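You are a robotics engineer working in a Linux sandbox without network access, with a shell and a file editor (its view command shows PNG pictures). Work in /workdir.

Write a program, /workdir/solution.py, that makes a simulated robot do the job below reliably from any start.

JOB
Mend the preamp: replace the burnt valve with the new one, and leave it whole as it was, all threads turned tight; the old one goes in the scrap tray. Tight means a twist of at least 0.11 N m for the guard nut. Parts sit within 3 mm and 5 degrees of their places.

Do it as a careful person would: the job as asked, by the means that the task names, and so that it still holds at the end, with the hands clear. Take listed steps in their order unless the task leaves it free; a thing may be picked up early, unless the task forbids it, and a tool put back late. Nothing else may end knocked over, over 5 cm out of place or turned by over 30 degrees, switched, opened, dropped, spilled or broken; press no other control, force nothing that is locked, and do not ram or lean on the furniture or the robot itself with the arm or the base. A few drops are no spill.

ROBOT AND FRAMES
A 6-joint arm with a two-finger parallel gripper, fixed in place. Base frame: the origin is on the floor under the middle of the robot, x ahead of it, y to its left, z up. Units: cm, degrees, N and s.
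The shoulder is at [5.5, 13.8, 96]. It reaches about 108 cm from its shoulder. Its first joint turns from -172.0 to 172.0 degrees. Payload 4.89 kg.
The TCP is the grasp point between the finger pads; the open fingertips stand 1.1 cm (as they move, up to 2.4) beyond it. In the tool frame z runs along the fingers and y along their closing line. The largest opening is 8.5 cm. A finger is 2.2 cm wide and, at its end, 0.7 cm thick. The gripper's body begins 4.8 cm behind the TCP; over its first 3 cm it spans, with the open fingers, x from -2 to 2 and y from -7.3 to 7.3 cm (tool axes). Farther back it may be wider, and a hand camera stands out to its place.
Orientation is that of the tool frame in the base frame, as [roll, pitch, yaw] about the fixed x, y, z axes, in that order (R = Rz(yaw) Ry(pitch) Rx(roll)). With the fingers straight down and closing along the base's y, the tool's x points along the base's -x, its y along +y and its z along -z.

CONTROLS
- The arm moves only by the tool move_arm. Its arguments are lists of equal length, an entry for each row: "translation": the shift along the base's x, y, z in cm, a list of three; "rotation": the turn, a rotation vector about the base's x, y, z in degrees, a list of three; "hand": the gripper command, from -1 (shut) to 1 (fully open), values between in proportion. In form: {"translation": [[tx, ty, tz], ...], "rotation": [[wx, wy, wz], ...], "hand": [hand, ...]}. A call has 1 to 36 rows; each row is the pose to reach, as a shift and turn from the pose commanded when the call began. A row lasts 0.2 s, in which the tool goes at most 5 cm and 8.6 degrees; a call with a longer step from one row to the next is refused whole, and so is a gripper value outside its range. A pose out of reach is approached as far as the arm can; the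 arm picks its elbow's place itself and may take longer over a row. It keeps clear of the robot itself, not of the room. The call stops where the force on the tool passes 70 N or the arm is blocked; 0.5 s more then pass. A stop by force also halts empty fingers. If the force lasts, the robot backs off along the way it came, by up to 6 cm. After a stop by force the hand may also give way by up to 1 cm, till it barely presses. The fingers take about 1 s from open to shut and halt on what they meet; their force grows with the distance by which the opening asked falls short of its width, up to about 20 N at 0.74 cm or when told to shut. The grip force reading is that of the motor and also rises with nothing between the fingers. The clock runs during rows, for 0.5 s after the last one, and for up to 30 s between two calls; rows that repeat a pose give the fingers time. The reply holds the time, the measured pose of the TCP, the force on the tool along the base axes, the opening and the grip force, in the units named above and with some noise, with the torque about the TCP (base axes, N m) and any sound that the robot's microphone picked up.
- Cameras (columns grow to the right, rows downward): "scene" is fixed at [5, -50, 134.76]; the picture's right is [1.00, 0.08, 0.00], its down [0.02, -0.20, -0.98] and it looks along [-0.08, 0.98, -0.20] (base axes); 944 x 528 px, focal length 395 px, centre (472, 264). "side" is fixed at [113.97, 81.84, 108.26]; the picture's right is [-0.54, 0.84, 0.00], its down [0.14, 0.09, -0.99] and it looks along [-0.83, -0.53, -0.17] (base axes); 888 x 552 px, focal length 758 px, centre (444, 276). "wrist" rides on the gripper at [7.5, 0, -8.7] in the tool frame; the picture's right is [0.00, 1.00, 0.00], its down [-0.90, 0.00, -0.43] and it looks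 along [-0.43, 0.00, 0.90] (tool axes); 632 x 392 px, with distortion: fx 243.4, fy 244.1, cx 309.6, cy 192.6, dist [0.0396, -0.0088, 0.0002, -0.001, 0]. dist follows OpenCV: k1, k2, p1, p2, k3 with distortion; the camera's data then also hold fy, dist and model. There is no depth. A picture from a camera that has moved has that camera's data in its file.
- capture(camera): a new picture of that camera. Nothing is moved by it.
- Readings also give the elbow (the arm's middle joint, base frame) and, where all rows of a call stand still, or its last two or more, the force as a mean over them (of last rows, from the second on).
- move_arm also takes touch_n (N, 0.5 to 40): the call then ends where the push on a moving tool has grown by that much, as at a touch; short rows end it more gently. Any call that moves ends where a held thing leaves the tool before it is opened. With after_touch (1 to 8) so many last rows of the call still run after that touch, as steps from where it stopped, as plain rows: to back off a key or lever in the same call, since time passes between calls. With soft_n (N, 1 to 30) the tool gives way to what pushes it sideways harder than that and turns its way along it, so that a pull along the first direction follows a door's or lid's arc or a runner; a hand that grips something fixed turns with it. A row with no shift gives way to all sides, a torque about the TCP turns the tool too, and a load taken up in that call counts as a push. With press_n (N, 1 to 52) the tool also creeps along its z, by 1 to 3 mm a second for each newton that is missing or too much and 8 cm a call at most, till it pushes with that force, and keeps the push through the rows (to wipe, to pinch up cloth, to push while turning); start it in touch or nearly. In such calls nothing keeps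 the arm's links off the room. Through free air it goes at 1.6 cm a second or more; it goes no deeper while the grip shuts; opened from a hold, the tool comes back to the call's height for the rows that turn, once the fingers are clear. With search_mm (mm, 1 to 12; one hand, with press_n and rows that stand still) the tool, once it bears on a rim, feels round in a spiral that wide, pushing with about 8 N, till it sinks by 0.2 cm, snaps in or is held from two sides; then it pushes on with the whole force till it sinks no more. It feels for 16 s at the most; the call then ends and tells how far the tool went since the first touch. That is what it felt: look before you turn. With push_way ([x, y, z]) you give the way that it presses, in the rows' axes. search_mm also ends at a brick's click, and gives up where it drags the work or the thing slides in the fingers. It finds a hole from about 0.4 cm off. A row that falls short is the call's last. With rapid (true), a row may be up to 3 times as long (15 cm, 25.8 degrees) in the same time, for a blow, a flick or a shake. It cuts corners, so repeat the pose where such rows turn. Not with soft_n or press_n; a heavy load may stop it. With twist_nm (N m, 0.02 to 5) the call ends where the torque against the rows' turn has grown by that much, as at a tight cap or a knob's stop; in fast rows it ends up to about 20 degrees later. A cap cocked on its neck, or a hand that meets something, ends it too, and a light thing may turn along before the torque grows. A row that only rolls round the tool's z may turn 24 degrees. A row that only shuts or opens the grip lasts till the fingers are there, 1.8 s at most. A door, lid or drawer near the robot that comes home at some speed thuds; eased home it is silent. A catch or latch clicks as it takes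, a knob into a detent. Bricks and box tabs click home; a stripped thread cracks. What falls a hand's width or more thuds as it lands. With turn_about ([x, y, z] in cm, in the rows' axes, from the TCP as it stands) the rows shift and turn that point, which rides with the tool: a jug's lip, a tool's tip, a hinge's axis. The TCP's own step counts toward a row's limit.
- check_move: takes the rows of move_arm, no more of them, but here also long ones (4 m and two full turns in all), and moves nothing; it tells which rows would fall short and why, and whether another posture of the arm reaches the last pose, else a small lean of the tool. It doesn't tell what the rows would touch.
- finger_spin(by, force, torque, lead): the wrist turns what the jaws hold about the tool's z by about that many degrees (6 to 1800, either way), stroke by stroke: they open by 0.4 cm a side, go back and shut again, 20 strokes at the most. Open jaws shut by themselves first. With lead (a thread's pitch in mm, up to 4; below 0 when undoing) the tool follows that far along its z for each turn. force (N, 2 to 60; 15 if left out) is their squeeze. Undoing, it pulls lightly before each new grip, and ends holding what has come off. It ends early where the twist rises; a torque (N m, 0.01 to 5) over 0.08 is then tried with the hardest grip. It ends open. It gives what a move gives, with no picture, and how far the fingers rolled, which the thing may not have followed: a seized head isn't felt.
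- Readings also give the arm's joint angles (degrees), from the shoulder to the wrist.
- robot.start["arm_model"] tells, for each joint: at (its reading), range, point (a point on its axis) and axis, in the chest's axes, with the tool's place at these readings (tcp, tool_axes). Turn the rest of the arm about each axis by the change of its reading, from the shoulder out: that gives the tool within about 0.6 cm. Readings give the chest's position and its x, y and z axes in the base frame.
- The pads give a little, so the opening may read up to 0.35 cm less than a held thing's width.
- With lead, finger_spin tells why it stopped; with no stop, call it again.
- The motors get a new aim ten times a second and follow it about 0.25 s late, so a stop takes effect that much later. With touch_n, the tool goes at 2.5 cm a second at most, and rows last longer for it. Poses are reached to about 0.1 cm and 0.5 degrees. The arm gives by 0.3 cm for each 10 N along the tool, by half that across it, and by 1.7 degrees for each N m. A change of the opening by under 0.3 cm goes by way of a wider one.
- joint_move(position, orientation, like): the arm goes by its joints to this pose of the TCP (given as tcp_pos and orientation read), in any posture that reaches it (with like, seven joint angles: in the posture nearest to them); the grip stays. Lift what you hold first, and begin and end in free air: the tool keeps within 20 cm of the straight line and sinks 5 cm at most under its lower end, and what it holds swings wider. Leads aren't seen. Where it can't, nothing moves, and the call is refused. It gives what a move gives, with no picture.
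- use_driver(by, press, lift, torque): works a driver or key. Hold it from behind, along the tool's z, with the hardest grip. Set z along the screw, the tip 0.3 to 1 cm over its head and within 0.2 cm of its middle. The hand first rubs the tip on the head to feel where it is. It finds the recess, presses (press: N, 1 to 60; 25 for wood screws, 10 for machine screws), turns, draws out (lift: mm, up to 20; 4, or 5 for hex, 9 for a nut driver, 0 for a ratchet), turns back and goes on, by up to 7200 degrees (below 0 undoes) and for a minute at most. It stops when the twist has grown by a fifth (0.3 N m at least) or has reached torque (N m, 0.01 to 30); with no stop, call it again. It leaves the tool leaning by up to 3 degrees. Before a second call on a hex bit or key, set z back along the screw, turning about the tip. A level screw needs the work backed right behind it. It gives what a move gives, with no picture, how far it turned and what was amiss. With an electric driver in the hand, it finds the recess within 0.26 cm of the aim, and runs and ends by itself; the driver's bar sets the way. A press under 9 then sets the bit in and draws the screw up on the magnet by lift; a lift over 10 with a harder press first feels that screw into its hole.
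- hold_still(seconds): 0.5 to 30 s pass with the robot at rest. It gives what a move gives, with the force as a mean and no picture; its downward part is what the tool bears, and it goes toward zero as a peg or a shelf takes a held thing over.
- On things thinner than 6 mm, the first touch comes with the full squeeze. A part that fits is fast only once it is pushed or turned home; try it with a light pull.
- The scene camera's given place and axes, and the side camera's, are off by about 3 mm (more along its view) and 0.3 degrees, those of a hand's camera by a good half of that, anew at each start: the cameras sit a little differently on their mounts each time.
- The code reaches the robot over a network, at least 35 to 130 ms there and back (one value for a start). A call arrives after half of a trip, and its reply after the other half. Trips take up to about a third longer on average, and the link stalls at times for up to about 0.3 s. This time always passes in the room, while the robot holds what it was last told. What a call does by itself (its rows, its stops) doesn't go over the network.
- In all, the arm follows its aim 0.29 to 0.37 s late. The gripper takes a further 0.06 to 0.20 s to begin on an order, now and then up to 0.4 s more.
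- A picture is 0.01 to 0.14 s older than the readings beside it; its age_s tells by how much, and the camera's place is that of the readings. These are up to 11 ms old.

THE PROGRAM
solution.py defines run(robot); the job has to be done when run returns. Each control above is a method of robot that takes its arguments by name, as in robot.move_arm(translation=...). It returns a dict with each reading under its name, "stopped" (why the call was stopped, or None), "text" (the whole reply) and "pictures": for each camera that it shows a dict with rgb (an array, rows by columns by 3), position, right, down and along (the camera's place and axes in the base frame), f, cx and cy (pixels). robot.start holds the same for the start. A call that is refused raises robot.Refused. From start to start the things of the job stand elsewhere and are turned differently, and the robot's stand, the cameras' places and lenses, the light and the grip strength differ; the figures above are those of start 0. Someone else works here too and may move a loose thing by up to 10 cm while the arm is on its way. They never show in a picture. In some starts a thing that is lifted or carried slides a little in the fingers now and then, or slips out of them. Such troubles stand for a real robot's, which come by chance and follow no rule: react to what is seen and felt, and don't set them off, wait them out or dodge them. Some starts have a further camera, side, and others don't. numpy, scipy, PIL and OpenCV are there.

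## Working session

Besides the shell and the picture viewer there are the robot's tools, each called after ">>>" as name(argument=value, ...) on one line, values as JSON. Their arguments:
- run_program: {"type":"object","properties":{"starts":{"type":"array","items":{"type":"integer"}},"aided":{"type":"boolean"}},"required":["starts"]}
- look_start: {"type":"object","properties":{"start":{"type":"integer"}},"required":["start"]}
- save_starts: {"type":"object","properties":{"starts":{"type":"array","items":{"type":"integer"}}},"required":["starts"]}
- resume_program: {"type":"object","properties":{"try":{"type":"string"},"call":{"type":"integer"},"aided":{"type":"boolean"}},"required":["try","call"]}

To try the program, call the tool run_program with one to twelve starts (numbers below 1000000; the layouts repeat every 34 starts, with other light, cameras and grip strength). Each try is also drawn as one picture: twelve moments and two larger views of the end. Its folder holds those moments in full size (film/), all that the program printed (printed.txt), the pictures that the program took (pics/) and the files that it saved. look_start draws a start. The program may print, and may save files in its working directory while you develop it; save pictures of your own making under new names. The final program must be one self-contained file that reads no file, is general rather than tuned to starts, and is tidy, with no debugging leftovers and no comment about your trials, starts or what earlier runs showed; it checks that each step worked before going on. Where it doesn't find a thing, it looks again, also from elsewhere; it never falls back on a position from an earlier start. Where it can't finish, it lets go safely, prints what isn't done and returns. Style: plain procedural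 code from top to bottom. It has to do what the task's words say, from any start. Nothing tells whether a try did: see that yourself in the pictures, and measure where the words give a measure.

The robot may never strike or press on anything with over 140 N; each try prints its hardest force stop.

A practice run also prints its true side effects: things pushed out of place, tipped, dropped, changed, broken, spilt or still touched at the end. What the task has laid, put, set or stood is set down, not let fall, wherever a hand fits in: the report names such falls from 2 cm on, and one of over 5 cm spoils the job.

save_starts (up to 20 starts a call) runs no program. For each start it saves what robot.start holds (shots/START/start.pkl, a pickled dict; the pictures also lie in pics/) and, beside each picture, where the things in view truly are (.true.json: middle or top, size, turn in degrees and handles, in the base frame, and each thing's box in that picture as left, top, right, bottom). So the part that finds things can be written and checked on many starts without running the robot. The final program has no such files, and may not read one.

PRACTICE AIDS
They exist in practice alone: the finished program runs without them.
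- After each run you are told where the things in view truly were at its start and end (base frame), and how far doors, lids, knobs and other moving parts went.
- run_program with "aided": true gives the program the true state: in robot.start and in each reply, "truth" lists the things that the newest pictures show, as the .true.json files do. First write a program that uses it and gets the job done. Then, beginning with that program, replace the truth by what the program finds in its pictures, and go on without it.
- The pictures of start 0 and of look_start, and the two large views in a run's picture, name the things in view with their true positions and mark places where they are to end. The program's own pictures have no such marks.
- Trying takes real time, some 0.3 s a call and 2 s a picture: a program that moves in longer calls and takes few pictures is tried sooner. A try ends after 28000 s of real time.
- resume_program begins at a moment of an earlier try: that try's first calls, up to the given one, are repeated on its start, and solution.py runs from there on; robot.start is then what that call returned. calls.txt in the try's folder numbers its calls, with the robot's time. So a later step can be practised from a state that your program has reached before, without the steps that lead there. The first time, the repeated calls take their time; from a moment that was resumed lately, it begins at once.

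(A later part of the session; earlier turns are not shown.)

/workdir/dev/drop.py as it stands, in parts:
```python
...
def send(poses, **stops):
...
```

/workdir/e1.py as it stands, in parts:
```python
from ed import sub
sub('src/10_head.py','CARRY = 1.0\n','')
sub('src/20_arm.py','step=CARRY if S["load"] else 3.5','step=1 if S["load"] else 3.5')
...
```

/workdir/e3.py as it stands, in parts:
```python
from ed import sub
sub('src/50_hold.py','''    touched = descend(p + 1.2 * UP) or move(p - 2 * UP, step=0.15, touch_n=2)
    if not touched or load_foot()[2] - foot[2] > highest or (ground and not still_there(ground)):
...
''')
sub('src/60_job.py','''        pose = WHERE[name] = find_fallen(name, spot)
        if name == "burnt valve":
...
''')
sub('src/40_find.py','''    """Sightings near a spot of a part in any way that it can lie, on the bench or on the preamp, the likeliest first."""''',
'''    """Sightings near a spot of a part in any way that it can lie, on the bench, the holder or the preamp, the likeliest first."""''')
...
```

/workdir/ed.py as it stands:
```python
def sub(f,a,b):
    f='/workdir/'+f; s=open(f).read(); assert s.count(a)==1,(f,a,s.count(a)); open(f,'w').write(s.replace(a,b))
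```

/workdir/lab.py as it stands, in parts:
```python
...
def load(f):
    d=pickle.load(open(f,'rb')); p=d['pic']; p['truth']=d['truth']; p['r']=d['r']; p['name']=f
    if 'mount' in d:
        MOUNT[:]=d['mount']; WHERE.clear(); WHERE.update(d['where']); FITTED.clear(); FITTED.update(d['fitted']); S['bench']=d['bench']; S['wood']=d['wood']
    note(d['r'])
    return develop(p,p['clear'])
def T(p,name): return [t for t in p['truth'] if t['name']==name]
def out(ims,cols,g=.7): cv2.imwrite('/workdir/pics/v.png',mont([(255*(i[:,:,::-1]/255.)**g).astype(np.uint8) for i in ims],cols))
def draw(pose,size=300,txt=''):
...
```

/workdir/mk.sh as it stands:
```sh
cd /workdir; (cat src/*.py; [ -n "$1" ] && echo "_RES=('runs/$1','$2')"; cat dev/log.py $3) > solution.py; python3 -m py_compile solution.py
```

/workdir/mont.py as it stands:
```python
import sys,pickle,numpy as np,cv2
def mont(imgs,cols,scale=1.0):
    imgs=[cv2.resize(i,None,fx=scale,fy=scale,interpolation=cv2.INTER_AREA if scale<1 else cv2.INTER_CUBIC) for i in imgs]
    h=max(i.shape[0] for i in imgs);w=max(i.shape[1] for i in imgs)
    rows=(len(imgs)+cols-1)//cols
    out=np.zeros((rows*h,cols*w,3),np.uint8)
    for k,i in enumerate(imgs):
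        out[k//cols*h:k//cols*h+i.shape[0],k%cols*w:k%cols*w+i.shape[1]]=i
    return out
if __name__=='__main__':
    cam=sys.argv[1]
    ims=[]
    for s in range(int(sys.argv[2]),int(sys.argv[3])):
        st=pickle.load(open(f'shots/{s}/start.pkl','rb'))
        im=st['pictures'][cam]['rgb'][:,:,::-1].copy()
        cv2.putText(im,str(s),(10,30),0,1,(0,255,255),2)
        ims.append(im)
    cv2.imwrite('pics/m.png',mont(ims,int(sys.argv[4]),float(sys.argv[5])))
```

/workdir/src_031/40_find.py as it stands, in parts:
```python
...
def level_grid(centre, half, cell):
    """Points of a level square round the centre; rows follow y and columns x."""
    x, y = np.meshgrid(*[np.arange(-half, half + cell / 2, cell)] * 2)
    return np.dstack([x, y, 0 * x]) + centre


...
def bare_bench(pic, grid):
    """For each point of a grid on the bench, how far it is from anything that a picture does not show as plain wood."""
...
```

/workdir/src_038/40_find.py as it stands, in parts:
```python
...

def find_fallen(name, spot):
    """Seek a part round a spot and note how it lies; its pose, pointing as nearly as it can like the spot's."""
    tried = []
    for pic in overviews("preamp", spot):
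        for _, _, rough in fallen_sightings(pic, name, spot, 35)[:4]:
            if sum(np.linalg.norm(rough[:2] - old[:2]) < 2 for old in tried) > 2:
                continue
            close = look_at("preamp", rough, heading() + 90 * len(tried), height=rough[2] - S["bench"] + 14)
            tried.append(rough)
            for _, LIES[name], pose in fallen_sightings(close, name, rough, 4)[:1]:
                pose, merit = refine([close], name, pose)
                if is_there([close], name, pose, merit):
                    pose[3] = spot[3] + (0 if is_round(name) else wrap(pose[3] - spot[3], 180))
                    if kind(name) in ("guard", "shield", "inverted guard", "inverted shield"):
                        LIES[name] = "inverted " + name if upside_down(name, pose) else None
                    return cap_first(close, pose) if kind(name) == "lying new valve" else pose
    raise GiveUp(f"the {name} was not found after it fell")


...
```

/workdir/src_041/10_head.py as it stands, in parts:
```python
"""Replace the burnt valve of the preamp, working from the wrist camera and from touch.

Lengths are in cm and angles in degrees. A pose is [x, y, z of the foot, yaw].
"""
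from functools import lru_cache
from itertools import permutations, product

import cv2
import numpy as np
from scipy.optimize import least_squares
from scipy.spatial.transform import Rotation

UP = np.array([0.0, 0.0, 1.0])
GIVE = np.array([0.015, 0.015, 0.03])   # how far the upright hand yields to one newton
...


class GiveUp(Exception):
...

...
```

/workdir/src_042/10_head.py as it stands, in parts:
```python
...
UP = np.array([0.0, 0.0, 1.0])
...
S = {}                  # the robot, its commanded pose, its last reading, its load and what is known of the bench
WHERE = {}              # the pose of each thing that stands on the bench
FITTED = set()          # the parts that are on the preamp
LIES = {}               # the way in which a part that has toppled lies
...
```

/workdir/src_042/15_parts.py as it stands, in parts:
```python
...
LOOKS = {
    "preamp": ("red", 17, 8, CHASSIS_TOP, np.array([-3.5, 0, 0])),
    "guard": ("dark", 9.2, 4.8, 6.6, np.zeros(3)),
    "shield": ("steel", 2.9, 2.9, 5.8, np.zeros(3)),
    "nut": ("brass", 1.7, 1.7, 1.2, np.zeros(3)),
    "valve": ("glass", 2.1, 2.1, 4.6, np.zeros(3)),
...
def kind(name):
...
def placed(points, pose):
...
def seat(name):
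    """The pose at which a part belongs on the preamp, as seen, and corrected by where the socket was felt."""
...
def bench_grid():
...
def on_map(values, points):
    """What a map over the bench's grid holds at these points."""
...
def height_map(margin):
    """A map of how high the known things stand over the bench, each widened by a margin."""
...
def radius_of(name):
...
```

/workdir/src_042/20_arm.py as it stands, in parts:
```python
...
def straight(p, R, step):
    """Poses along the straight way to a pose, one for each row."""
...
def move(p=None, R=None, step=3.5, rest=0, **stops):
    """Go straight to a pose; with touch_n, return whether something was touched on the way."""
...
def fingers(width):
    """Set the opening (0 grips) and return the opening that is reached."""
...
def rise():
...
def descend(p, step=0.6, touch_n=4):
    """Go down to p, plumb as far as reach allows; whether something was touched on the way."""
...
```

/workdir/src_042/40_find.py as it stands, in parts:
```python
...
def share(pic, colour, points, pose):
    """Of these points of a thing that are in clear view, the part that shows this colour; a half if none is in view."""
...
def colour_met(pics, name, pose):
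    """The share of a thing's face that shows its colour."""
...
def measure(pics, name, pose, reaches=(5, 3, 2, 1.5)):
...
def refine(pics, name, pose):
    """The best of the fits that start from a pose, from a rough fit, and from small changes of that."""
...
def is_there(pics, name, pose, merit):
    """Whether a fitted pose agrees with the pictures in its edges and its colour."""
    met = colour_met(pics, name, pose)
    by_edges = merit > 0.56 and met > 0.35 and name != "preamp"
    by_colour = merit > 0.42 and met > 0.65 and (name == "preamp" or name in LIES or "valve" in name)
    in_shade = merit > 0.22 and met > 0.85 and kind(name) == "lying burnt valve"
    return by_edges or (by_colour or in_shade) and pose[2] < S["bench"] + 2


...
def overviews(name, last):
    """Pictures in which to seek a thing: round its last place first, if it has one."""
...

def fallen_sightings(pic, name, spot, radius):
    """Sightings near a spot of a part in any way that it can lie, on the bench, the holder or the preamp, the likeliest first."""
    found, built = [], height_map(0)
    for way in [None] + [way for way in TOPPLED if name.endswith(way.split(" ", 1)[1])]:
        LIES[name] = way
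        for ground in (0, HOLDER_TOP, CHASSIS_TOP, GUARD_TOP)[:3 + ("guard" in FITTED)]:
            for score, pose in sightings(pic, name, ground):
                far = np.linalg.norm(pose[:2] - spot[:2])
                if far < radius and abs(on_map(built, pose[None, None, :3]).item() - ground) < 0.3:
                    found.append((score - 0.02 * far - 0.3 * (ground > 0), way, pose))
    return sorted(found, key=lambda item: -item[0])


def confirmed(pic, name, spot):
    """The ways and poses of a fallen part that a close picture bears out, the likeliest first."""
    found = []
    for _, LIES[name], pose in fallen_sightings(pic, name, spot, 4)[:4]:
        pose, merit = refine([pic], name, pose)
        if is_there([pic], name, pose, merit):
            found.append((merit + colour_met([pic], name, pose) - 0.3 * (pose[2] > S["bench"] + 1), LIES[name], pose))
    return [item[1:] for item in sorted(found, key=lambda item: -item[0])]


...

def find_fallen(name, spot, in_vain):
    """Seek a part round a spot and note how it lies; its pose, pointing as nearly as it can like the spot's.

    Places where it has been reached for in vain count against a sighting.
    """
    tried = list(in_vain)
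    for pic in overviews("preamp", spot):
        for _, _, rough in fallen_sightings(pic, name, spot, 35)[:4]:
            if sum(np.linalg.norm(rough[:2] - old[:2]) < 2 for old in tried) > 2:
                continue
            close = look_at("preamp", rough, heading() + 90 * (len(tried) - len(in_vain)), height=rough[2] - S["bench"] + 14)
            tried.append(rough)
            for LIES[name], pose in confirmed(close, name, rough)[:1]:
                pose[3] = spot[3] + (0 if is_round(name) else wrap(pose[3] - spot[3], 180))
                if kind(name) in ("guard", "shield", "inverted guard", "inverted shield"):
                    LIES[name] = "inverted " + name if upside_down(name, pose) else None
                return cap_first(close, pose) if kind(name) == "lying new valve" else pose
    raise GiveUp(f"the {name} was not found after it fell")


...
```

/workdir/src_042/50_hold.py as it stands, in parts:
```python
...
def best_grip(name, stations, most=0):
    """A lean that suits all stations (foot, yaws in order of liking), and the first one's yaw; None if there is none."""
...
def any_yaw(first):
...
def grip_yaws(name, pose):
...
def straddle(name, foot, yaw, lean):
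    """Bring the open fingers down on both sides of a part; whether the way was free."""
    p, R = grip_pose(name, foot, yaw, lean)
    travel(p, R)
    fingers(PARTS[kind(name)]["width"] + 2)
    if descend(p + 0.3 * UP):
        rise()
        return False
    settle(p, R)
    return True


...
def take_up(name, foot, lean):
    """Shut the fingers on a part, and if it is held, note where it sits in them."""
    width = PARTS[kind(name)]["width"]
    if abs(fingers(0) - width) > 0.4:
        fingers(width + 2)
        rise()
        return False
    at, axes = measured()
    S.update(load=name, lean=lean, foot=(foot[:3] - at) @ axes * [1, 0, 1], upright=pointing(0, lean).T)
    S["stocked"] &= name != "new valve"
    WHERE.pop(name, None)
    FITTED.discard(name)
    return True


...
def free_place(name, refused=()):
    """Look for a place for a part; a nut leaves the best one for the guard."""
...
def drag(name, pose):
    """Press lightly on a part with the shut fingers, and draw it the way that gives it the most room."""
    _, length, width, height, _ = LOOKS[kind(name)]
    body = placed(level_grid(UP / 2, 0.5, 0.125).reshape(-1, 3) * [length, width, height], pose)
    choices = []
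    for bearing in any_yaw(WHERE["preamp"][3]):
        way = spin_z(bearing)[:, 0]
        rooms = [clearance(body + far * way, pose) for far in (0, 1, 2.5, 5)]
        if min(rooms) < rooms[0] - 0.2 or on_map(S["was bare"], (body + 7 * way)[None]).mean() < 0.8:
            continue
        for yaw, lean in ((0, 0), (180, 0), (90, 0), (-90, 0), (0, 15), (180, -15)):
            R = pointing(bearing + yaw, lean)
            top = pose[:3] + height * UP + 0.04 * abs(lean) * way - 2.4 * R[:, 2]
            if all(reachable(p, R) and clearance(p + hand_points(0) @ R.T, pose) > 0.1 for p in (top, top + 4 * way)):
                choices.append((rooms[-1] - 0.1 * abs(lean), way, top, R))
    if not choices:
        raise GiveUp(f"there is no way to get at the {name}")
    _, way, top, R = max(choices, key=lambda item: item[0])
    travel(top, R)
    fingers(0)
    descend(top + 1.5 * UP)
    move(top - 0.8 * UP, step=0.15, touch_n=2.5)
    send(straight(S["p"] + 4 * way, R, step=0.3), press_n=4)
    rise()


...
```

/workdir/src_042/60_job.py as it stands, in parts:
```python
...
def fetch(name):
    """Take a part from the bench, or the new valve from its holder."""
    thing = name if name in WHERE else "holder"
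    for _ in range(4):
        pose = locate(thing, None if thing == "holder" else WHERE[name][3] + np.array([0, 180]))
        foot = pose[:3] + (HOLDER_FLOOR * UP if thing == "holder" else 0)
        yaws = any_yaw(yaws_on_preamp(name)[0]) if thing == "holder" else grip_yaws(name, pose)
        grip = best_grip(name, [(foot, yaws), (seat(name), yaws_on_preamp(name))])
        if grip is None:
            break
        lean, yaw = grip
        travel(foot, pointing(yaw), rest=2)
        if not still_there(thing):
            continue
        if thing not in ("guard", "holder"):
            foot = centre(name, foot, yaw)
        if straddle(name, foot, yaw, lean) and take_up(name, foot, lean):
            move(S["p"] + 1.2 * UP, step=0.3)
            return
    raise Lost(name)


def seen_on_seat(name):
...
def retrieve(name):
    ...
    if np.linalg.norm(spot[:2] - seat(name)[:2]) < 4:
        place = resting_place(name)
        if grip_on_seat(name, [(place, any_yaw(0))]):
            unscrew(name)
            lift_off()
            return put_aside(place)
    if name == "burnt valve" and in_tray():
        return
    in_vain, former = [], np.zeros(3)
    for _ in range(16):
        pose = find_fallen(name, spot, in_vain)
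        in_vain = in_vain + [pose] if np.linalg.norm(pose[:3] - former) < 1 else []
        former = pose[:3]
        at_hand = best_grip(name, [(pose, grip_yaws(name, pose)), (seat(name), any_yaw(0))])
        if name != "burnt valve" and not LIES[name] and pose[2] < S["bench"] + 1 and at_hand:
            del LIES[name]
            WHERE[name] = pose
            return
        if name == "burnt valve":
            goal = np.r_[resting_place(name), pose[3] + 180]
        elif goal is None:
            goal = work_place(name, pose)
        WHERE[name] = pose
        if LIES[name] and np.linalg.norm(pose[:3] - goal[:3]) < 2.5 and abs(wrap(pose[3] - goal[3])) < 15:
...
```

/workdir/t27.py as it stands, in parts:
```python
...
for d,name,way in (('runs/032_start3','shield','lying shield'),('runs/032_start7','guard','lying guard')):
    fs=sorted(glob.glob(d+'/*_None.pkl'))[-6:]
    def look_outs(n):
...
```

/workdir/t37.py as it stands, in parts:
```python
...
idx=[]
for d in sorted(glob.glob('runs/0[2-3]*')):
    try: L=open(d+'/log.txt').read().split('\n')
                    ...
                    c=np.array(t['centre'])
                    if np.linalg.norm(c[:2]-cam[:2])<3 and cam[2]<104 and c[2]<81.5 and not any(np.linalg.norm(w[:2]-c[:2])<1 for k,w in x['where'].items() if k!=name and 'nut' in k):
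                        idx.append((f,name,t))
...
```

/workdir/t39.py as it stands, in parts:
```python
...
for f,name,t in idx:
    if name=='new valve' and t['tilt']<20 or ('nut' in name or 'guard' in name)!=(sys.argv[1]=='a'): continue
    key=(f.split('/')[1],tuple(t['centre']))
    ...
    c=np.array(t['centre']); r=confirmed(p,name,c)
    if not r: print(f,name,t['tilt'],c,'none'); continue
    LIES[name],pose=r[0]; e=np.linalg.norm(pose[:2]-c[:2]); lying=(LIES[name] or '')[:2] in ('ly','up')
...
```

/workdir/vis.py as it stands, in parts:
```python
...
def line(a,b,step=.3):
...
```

View /workdir/pics/v.png

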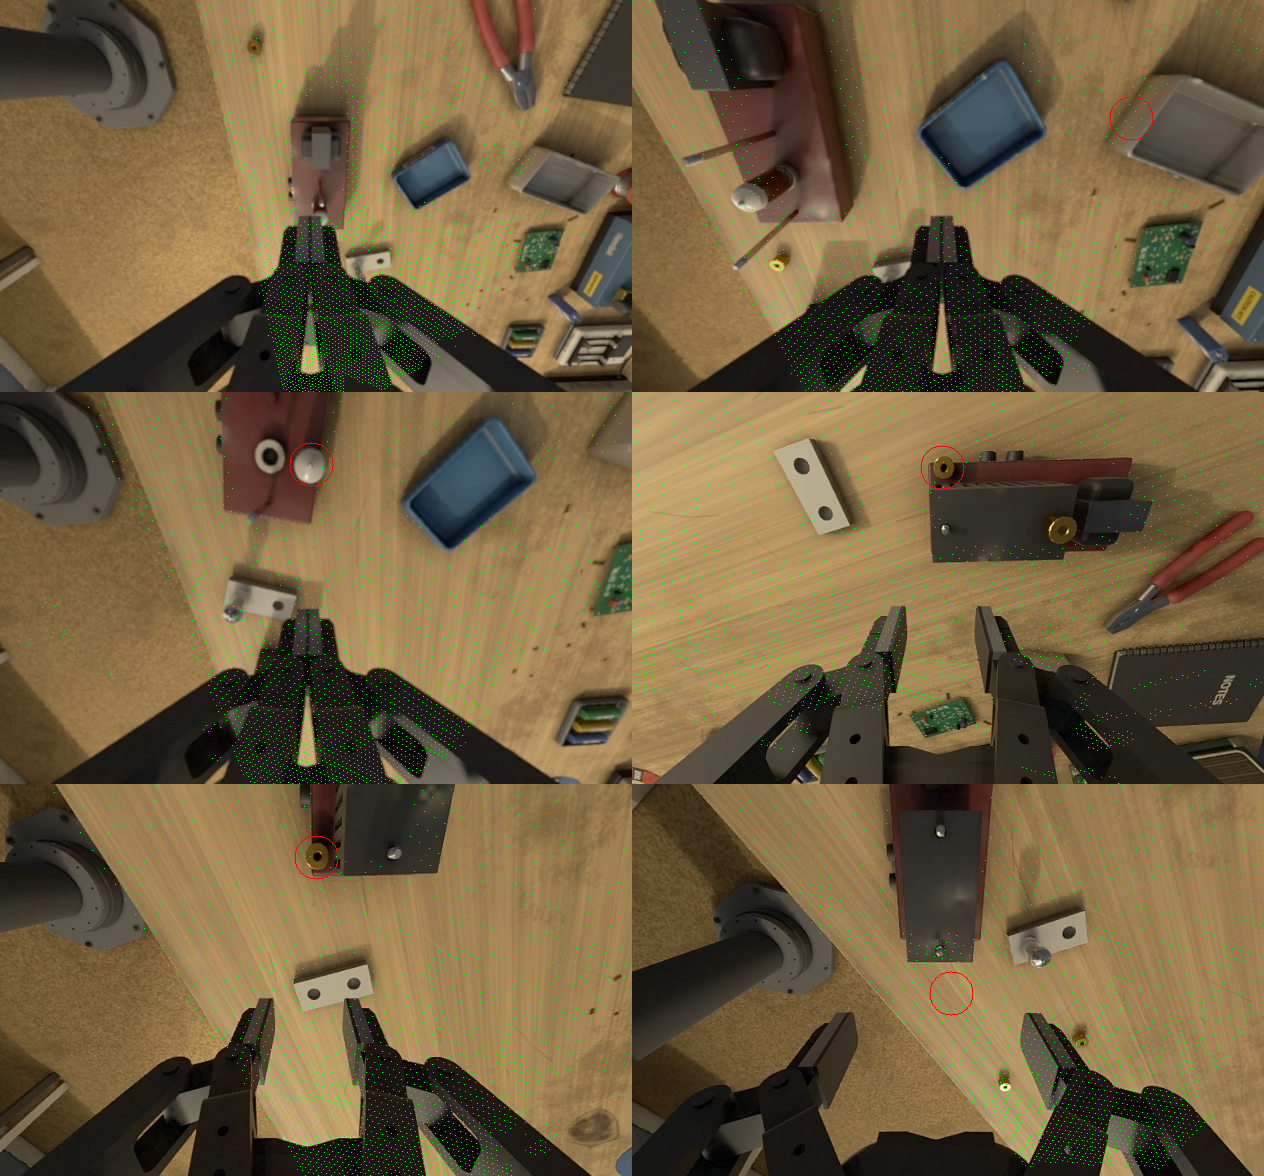

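```bash
cd /workdir && python3 - <<'E'
from ed import sub
sub('src/10_head.py','''MOUNT = ''','''VAIN = []               # the places where a part has been reached for in vain since one was last taken up
MOUNT = ''')
sub('src/40_find.py','''    by_edges = merit > 0.56 and met > 0.35 and name != "preamp"
    by_colour = merit > 0.42 and met > 0.65 and (name == "preamp" or name in LIES or "valve" in name)
    in_shade = merit > 0.22 and met > 0.85 and kind(name) == "lying burnt valve"
    return by_edges or (by_colour or in_shade) and pose[2] < S["bench"] + 2''','''    if kind(name) == "lying burnt valve":
        cap = level_grid(UP, 1, 0.25).reshape(-1, 3) * [0.25, 0.4, 1.6] + [2.3, 0, 0]
        return merit > 0.22 and met > 0.55 and max(share(pics[0], "glass", cap * [end, 1, 1], pose) for end in (1, -1)) > 0.5
    distinct = name == "preamp" or "valve" in name or name in LIES and (name != "guard" or pose[2] < S["bench"] + 2)
    return merit > 0.56 and met > 0.35 and name != "preamp" or merit > 0.42 and met > 0.65 and distinct''')
sub('src/40_find.py','''    """Sightings near a spot of a part in any way that it can lie, on the bench, the holder or the preamp, the likeliest first."""
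    found, built = [], height_map(0)
''','''    """Sightings within reach and near a spot of a part in any way that it can lie, the likeliest first."""
    found = []
''')
sub('src/40_find.py','''                if far < radius and abs(on_map(built, pose[None, None, :3]).item() - ground) < 0.3:
                    found.append((score - 0.02 * far - 0.3 * (ground > 0), way, pose))
''','''                if far < radius and np.linalg.norm((pose[:3] - S["base"])[:2]) < 100:
                    found.append((score - 0.02 * far - doubt(name, pose), way, pose))
    return sorted([item for item in found if item[0] > -0.3], key=lambda item: -item[0])
#CUT''')
s=open('src/40_find.py').read(); i=s.index('#CUT'); j=s.index('\n',i); open('src/40_find.py','w').write(s[:i]+s[j+1:])
sub('src/40_find.py','''def fallen_sightings(''','''def tries_at(pose):
    return sum(np.linalg.norm(pose[:2] - old[:2]) < 2.5 for old in VAIN)


def doubt(name, pose):
    """What speaks against a fallen part's pose: a ground that is raised or missing, a thing in its way, and tries in vain."""
    _, length, width, _, _ = LOOKS[kind(name)]
    ground, built = pose[2] - S["bench"], height_map(0)
    below = on_map(built, level_grid(pose[:3], 0.6, 0.3))
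    within = on_map(built, placed(level_grid(np.zeros(3), 0.35, 0.07) * [length, width, 0], pose))
    if np.abs(below - ground).min() > 0.3:
        return np.inf
    return 0.3 * (ground > 0.5) + 0.5 * (within.max() > ground + 1.5) + 0.3 * max(0, tries_at(pose) - 1)


def fallen_sightings(''')
sub('src/40_find.py','''merit + colour_met([pic], name, pose) - 0.3 * (pose[2] > S["bench"] + 1), LIES[name], pose))
    return [item[1:] for item in sorted(found, key=lambda item: -item[0])]''','''merit + colour_met([pic], name, pose) - doubt(name, pose), LIES[name], pose))
    return [item[1:] for item in sorted(found, key=lambda item: -item[0]) if item[0] > 0.5]''')
sub('src/40_find.py','''def find_fallen(name, spot, in_vain):
    """Seek a part round a spot and note how it lies; its pose, pointing as nearly as it can like the spot's.

    Places where it has been reached for in vain count against a sighting.
    """
    tried = list(in_vain)
    for pic in overviews("preamp", spot):
        for _, _, rough in fallen_sightings(pic, name, spot, 35)[:4]:
            if sum(''','''def find_fallen(name, spot):
    """Seek a part round a spot and note how it lies; its pose, pointing as nearly as it can like the spot's.

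    Weak sightings wait till the spot has been seen from all round.
    """
    tried, seen = [], []
    for looks, pic in enumerate(overviews("preamp", spot)):
        seen = sorted(seen + fallen_sightings(pic, name, spot, 35), key=lambda item: -item[0])
        for _ in range(4):
            if not seen or looks < 2 and seen[0][0] < 0.95:
                break
            rough = seen.pop(0)[2]
            if sum(''')
sub('src/40_find.py','90 * (len(tried) - len(in_vain))','90 * len(tried)')
sub('src/50_hold.py','''    if descend(p + 0.3 * UP):
        rise()
''','''    if descend(p + 0.3 * UP):
        VAIN.append(foot)
        rise()
''')
sub('src/50_hold.py','''        fingers(width + 2)
        rise()
        return False
''','''        VAIN.append(foot)
        fingers(width + 2)
        rise()
        return False
    VAIN.clear()
''')
sub('src/50_hold.py','''    descend(top + 1.5 * UP)
    move(top - 0.8 * UP, step=0.15, touch_n=2.5)
    send(straight(S["p"] + 4 * way, R, step=0.3), press_n=4)
    rise()
''','''    if descend(top + 1.5 * UP) or move(top - (height - 0.5) * UP, step=0.15, touch_n=2.5):
        send(straight(S["p"] + 4 * way, R, step=0.3), press_n=4)
    rise()
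''')
sub('src/50_hold.py','''    choices = []
    for bearing in any_yaw''','''    VAIN.append(pose)
    choices = []
    for bearing in any_yaw''')
sub('src/60_job.py','''    in_vain, former = [], np.zeros(3)
    for _ in range(16):
        pose = find_fallen(name, spot, in_vain)
        in_vain = in_vain + [pose] if np.linalg.norm(pose[:3] - former) < 1 else []
        former = pose[:3]
        at_hand = best_grip(name, [(pose, grip_yaws(name, pose)), (seat(name), any_yaw(0))])
''','''    for _ in range(16):
        spot = pose = find_fallen(name, spot)
        if tries_at(pose) >= 2:
            drag(name, pose)
            continue
        at_hand = best_grip(name, [(pose, grip_yaws(name, pose)), (seat(name), any_yaw(0))])
''')
sub('src/60_job.py','''        if straddle(name, foot, yaw, lean) and take_up(name, foot, lean):
            move(S["p"] + 1.2 * UP, step=0.3)
            return
''','''        if straddle(name, foot, yaw, lean) and take_up(name, foot, lean):
            move(S["p"] + 1.2 * UP, step=0.3)
            return
        if tries_at(foot) >= 2 and thing != "holder":
            break
''')
E
sed -n '/^def tries_at/,/^def still_there/p' src/40_find.py
```

```text
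def tries_at(pose):
    return sum(np.linalg.norm(pose[:2] - old[:2]) < 2.5 for old in VAIN)


def doubt(name, pose):
    """What speaks against a fallen part's pose: a ground that is raised or missing, a thing in its way, and tries in vain."""
    _, length, width, _, _ = LOOKS[kind(name)]
    ground, built = pose[2] - S["bench"], height_map(0)
    below = on_map(built, level_grid(pose[:3], 0.6, 0.3))
    within = on_map(built, placed(level_grid(np.zeros(3), 0.35, 0.07) * [length, width, 0], pose))
    if np.abs(below - ground).min() > 0.3:
        return np.inf
    return 0.3 * (ground > 0.5) + 0.5 * (within.max() > ground + 1.5) + 0.3 * max(0, tries_at(pose) - 1)


def fallen_sightings(pic, name, spot, radius):
    """Sightings within reach and near a spot of a part in any way that it can lie, the likeliest first."""
    found = []
    for way in [None] + [way for way in TOPPLED if name.endswith(way.split(" ", 1)[1])]:
        LIES[name] = way
        for ground in (0, HOLDER_TOP, CHASSIS_TOP, GUARD_TOP)[:3 + ("guard" in FITTED)]:
            for score, pose in sightings(pic, name, ground):
                far = np.linalg.norm(pose[:2] - spot[:2])
                if far < radius and np.linalg.norm((pose[:3] - S["base"])[:2]) < 100:
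                    found.append((score - 0.02 * far - doubt(name, pose), way, pose))
    return sorted([item for item in found if item[0] > -0.3], key=lambda item: -item[0])


def confirmed(pic, name, spot):
    """The ways and poses of a fallen part that a close picture bears out, the likeliest first."""
    found = []
    for _, LIES[name], pose in fallen_sightings(pic, name, spot, 4)[:4]:
        pose, merit = refine([pic], name, pose)
        if is_there([pic], name, pose, merit):
            found.append((merit + colour_met([pic], name, pose) - doubt(name, pose), LIES[name], pose))
    return [item[1:] for item in sorted(found, key=lambda item: -item[0]) if item[0] > 0.5]


def upside_down(name, pose):
    """Whether a standing shield, seen aslant, lacks the hole in its top, or a standing guard lets the shut fingers in."""
    if name == "shield":
        pic = look_at("preamp", pose, heading(), ahead=2)
        return fit([pic], dict(shape_of(name), rounds=[]), pose, free=(0, 1), reaches=(3, 1.5))[1] < 0.6
    fingers(0)
    travel(*viewpoint(pose, pose[3] + np.array([0, 180]), 0, 0))
    touched = descend(pose[:3] + 8 * UP, step=0.3, touch_n=2)
    rise()
    return not touched


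def cap_first(pic, pose):
    """The pose of the lying new valve, pointing to the end with the mirror cap, which shows the stronger contrasts."""
    end = level_grid(UP, 1, 0.1).reshape(-1, 3) * [0.5, 0.7, 1.6] + [1.7, 0, 0]
    return max((pose, pose + [0, 0, 0, 180]), key=lambda way: sample(pic["tones"], project(pic, placed(end, way))[None])[0].std(0).sum())


def find_fallen(name, spot):
    """Seek a part round a spot and note how it lies; its pose, pointing as nearly as it can like the spot's.

    Weak sightings wait till the spot has been seen from all round.
    """
    tried, seen = [], []
    for looks, pic in enumerate(overviews("preamp", spot)):
        seen = sorted(seen + fallen_sightings(pic, name, spot, 35), key=lambda item: -item[0])
        for _ in range(4):
            if not seen or looks < 2 and seen[0][0] < 0.95:
                break
            rough = seen.pop(0)[2]
            if sum(np.linalg.norm(rough[:2] - old[:2]) < 2 for old in tried) > 2:
                continue
            close = look_at("preamp", rough, heading() + 90 * len(tried), height=rough[2] - S["bench"] + 14)
            tried.append(rough)
            for LIES[name], pose in confirmed(close, name, rough)[:1]:
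                pose[3] = spot[3] + (0 if is_round(name) else wrap(pose[3] - spot[3], 180))
                if kind(name) in ("guard", "shield", "inverted guard", "inverted shield"):
                    LIES[name] = "inverted " + name if upside_down(name, pose) else None
                return cap_first(close, pose) if kind(name) == "lying new valve" else pose
    raise GiveUp(f"the {name} was not found after it fell")


def still_there(name):
```

```bash
cd /workdir && sed -i "s#runs/0\[2-3\]\*#runs/0[2-4]*#; s/c\[2\]<81.5/c[2]<83/" t37.py && python3 t37.py && sed -i "s/if name=='new valve' and t\['tilt'\]<20 or/if name=='new valve' and t['tilt']<20 and '042' not in f or/; s/    if not r: print/    if not r and c[2]>81.5 and 'valve' not in name: continue\n    if not r: print/" t39.py && (timeout 575 python3 t39.py a > a.txt & timeout 575 python3 t39.py b > b.txt; wait); cat a.txt b.txt
```

```text
Counter({('new valve', 0): 71, ('guard', 1): 45, ('shield', 1): 40, ('nut', 0): 40, ('nut', 1): 39, ('burnt valve', 1): 37, ('guard', 0): 17, ('shield', 0): 11, ('new valve', 1): 8, ('nut', 2): 7, ('shield', 2): 6, ('burnt valve', 0): 5, ('guard', 2): 1})
Still running in the background as job /tmp/bash_jobs.1000/550c3333ff8b (pid 11160).
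```

```bash
cat /tmp/bash_jobs.1000/550c3333ff8b/stdout | tail -n +2 | cut -c6-
```

```text
031_start14/052_preamp.pkl guard 78 lying guard 0.32 75.97
032_start0/057_preamp.pkl guard 90 upended guard 0.4 75.97999999999999
033_start6/027_preamp.pkl guard 116 [77.3 23.7 80.8] none
033_start6/050_preamp.pkl guard 180 inverted guard 0.34 75.94999999999999
034_start6/040_preamp.pkl inner nut 90 lying nut 0.53 76.0
035_start13/069_preamp.pkl inner nut 40 lying nut 0.5 79.89999999999999
031_start4/057_preamp.pkl shield 90 lying shield 0.59 75.97
031_start4/060_preamp.pkl shield 90 lying shield 0.35 75.97
032_start3/052_preamp.pkl shield 90 [65.5 49.8 77.5] none
033_start5/043_preamp.pkl new valve 121 None 0.36 75.97999999999999
033_start8/038_preamp.pkl burnt valve 90 [57.2 46.6 77.1] none
034_start3/038_preamp.pkl burnt valve 90 lying burnt valve 0.35 75.99000000000001
034_start3/055_preamp.pkl burnt valve 90 lying burnt valve 0.58 75.99000000000001
034_start8/037_preamp.pkl burnt valve 90 lying burnt valve 0.37 75.97999999999999
034_start8/040_preamp.pkl burnt valve 90 lying burnt valve 0.43 75.97999999999999
038_start16/039_preamp.pkl burnt valve 90 lying burnt valve 0.3 75.99000000000001
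042_start104/038_preamp.pkl burnt valve 90 None 1.92 75.97999999999999
042_start118/048_preamp.pkl new valve 0 [76.1 15.5 78.6] none
042_start120/041_preamp.pkl burnt valve 0 lying burnt valve 2.66 79.88
```

```bash
cd /workdir && cat > t44.py <<'E'
from lab import *
ims=[]
for f,name,c in (('042_start120/041','burnt valve',[74.6,55.2,82.5]),('042_start104/038','burnt valve',[58.2,37.3,77.1]),('042_start118/048','new valve',[76.1,15.5,78.6]),('033_start5/043','new valve',None),('042_start103/130','outer nut',[71.2,45.7,80.5])):
    f='runs/'+f+'_preamp.pkl'; p=load(f); d=pickle.load(open(f,'rb')); S['middle']=WHERE['preamp'][:3]; WHERE.pop(name,None)
    S['was bare']=np.unpackbits(d['bare'])[:201*201].reshape(201,201).astype(np.float32) if 'bare' in d and len(d['bare'])>100 else np.ones((201,201),np.float32)
    c=np.array(c or T(p,name)[0]['centre'])
    for s,LIES[name],pose in fallen_sightings(p,name,c,4)[:3]:
        r,m=refine([p],name,pose); ok=is_there([p],name,r,m); cm=colour_met([p],name,r); measure([p],name,r,reaches=(1.5,)); ims+=draw(r,200,f'{m:.2f} {cm:.2f} {ok}')
        print(f[5:],round(s,2),LIES[name],r-[*c,0],round(m,2),round(cm,2),ok,doubt(name,r))
out(ims,7)
E
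python3 t44.py
```

```text
042_start120/041_preamp.pkl 1.09 None [ 0.033 -0.165 -2.62  -1.2  ] 0.53 0.85 True 0.3
042_start120/041_preamp.pkl 0.82 None [-2.304 -1.377 -2.62   1.2  ] 0.45 0.71 True inf
042_start120/041_preamp.pkl 0.72 lying burnt valve [  1.021  -2.459  -2.62  116.487] 0.58 0.93 True 0.3
042_start104/038_preamp.pkl 1.0 None [-0.396 -1.877 -1.12  -1.2  ] 0.5 0.94 True 0.0
042_start118/048_preamp.pkl 1.2 None [-0.017 -0.182 -2.62   0.   ] 0.41 0.77 False 0.0
033_start5/043_preamp.pkl 1.11 None [ 0.341 -0.1   -1.82   0.   ] 0.47 0.93 True 0.0
033_start5/043_preamp.pkl 0.58 lying new valve [-0.459  0.02  -1.82  -7.63 ] 0.55 0.99 True 0.5
033_start5/043_preamp.pkl 0.44 lying new valve [ -0.929   0.166  -0.62  168.711] 0.68 0.99 True 0.8
042_start103/130_preamp.pkl 1.46 None [-0.033  0.06  -0.62   0.   ] 0.96 0.79 True 0.3
042_start103/130_preamp.pkl 1.08 lying nut [-0.078 -0.007 -0.62  69.774] 0.56 0.88 True 0.3
042_start103/130_preamp.pkl 0.72 lying nut [-0.382  0.16  -4.52   1.968] 0.63 0.85 True 0.5
```

View /workdir/pics/v.png

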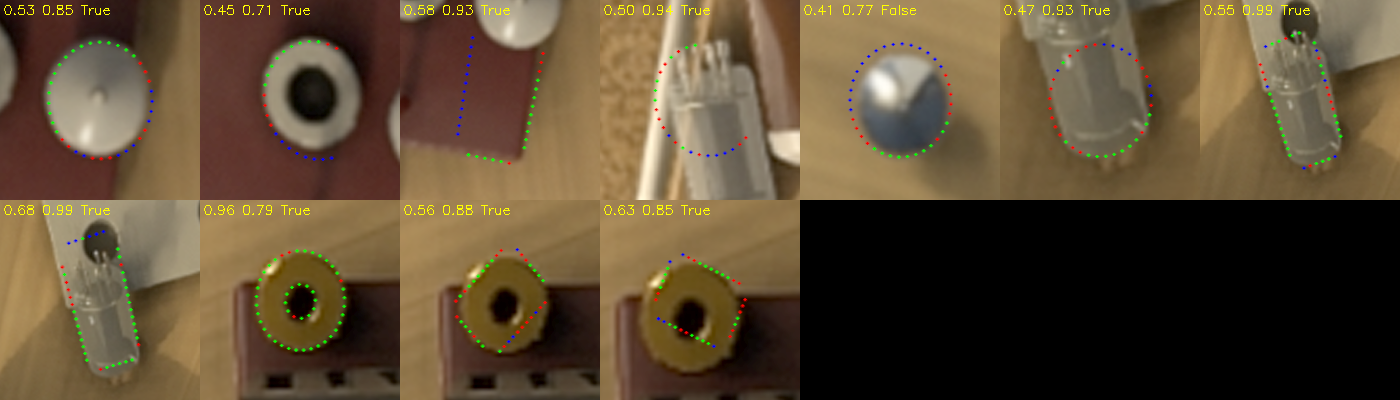

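```bash
cd /workdir && python3 - <<'E'
from ed import sub
sub('src/40_find.py','''    return 0.3 * (ground > 0.5) + 0.5 * (within''','''    raised = (ground > 0.5) * (0.6 if kind(name) == "lying burnt valve" else 0.3)
    return raised + 0.5 * (within''')
sub('src/40_find.py','''    return merit > 0.56 and met > 0.35 and name != "preamp" or merit > 0.42 and met > 0.65 and distinct''','''    by_edges = merit > 0.56 and met > 0.35 and name != "preamp"
    return by_edges or distinct and met > 0.65 and merit > (0.36 if kind(name) == "valve" else 0.42)''')
E
cat > t45.py <<'E'
from lab import *
import lab,sys,re
ims=[]
runs=sorted(glob.glob('runs/041_*'))+sorted(glob.glob('runs/042_start10[2-9]'))
for d in runs:
    f=sorted(glob.glob(d+'/*_None.pkl'))[0]; p=load(f); S['middle']=WHERE['preamp'][:3]; S['stocked']=True
    bare=bare_bench(p); G=bench_grid(); im=np.dstack([bare*120+60]*3).astype(np.uint8); im[height_map(0)>0]=(200,60,60)
    im=cv2.resize(im,None,fx=2,fy=2,interpolation=0); px=lambda q:tuple((((q-S['middle'])[:2]+50)*4+1).astype(int))
    for name in ('outer nut','inner nut','guard','shield'):
        lab.look_outs=lambda n:[p]; lab.bare_bench=lambda pic:bare
        try: q=free_place(name)
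        except GiveUp: print(d,name,'none'); continue
        WHERE[name]=np.r_[q,WHERE['preamp'][3]]; FITTED.discard(name); r=radius_of(name)
        bare=bare*(np.linalg.norm(G-q,axis=2)>r+.7)
        col={'guard':(0,255,0),'shield':(0,255,255)}.get(name,(255,255,0))
        cv2.circle(im,px(q),int(r*4),col,1); cv2.line(im,px(q),px(S['middle']),col,1)
    cv2.circle(im,px(S['base']),87*4,(0,0,255),1)
    im=im[::-1][70:330,70:330].copy(); cv2.putText(im,d[-3:],(3,14),0,.5,(255,255,255),1); ims.append(im)
out(ims,5,1)
E
python3 t45.py
```

```text
(no output)
```

View /workdir/pics/v.png

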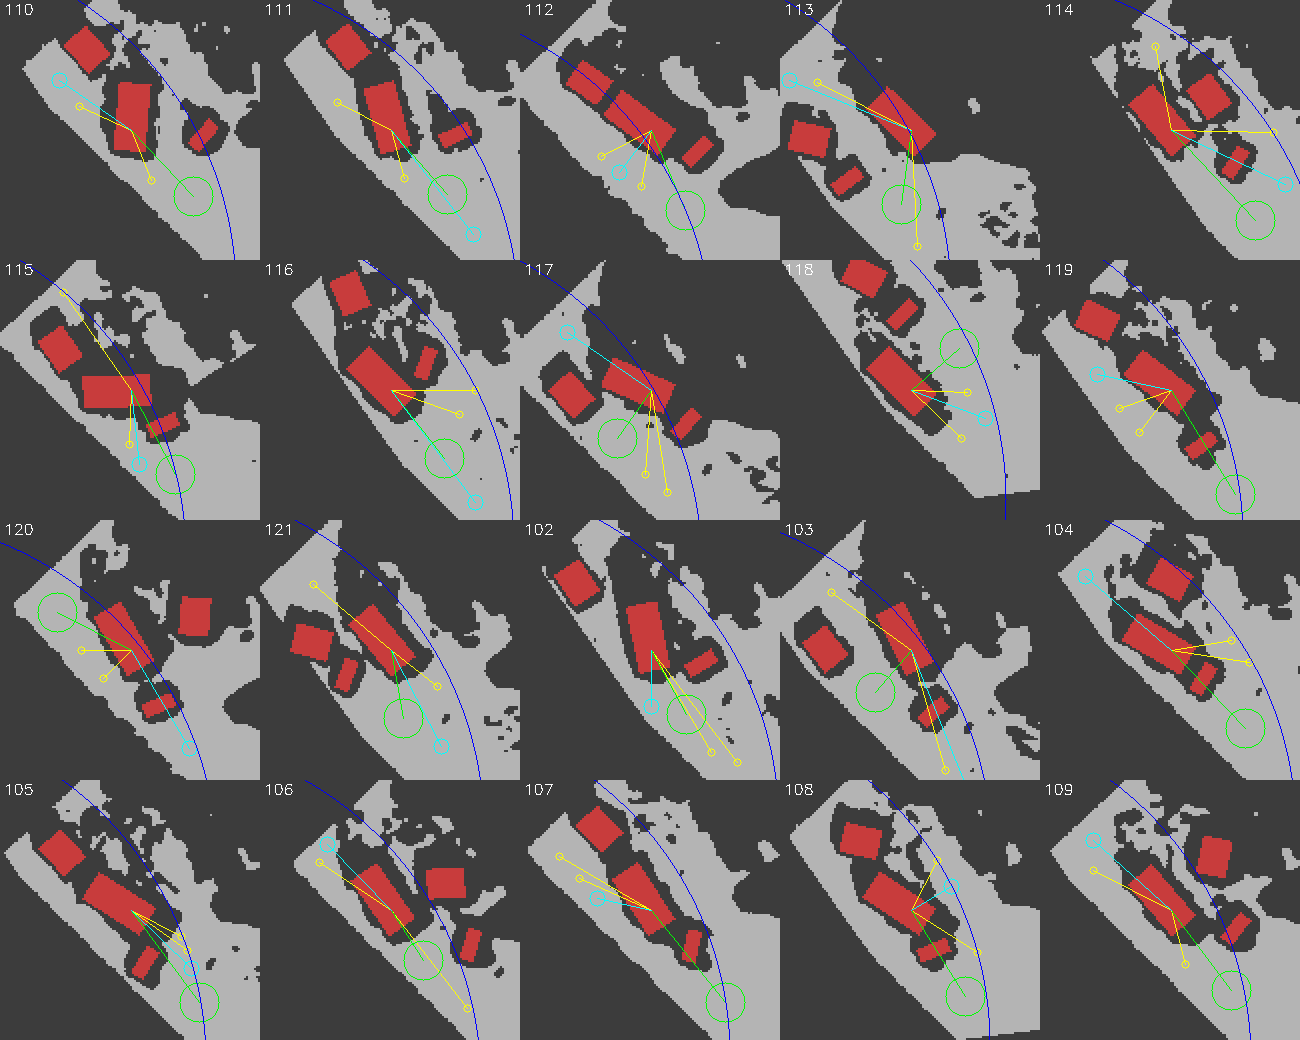

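```bash
cd /workdir && ./mk.sh "" "" dev/drop.py && cp -r src src_043
```

```text
(no output)
```

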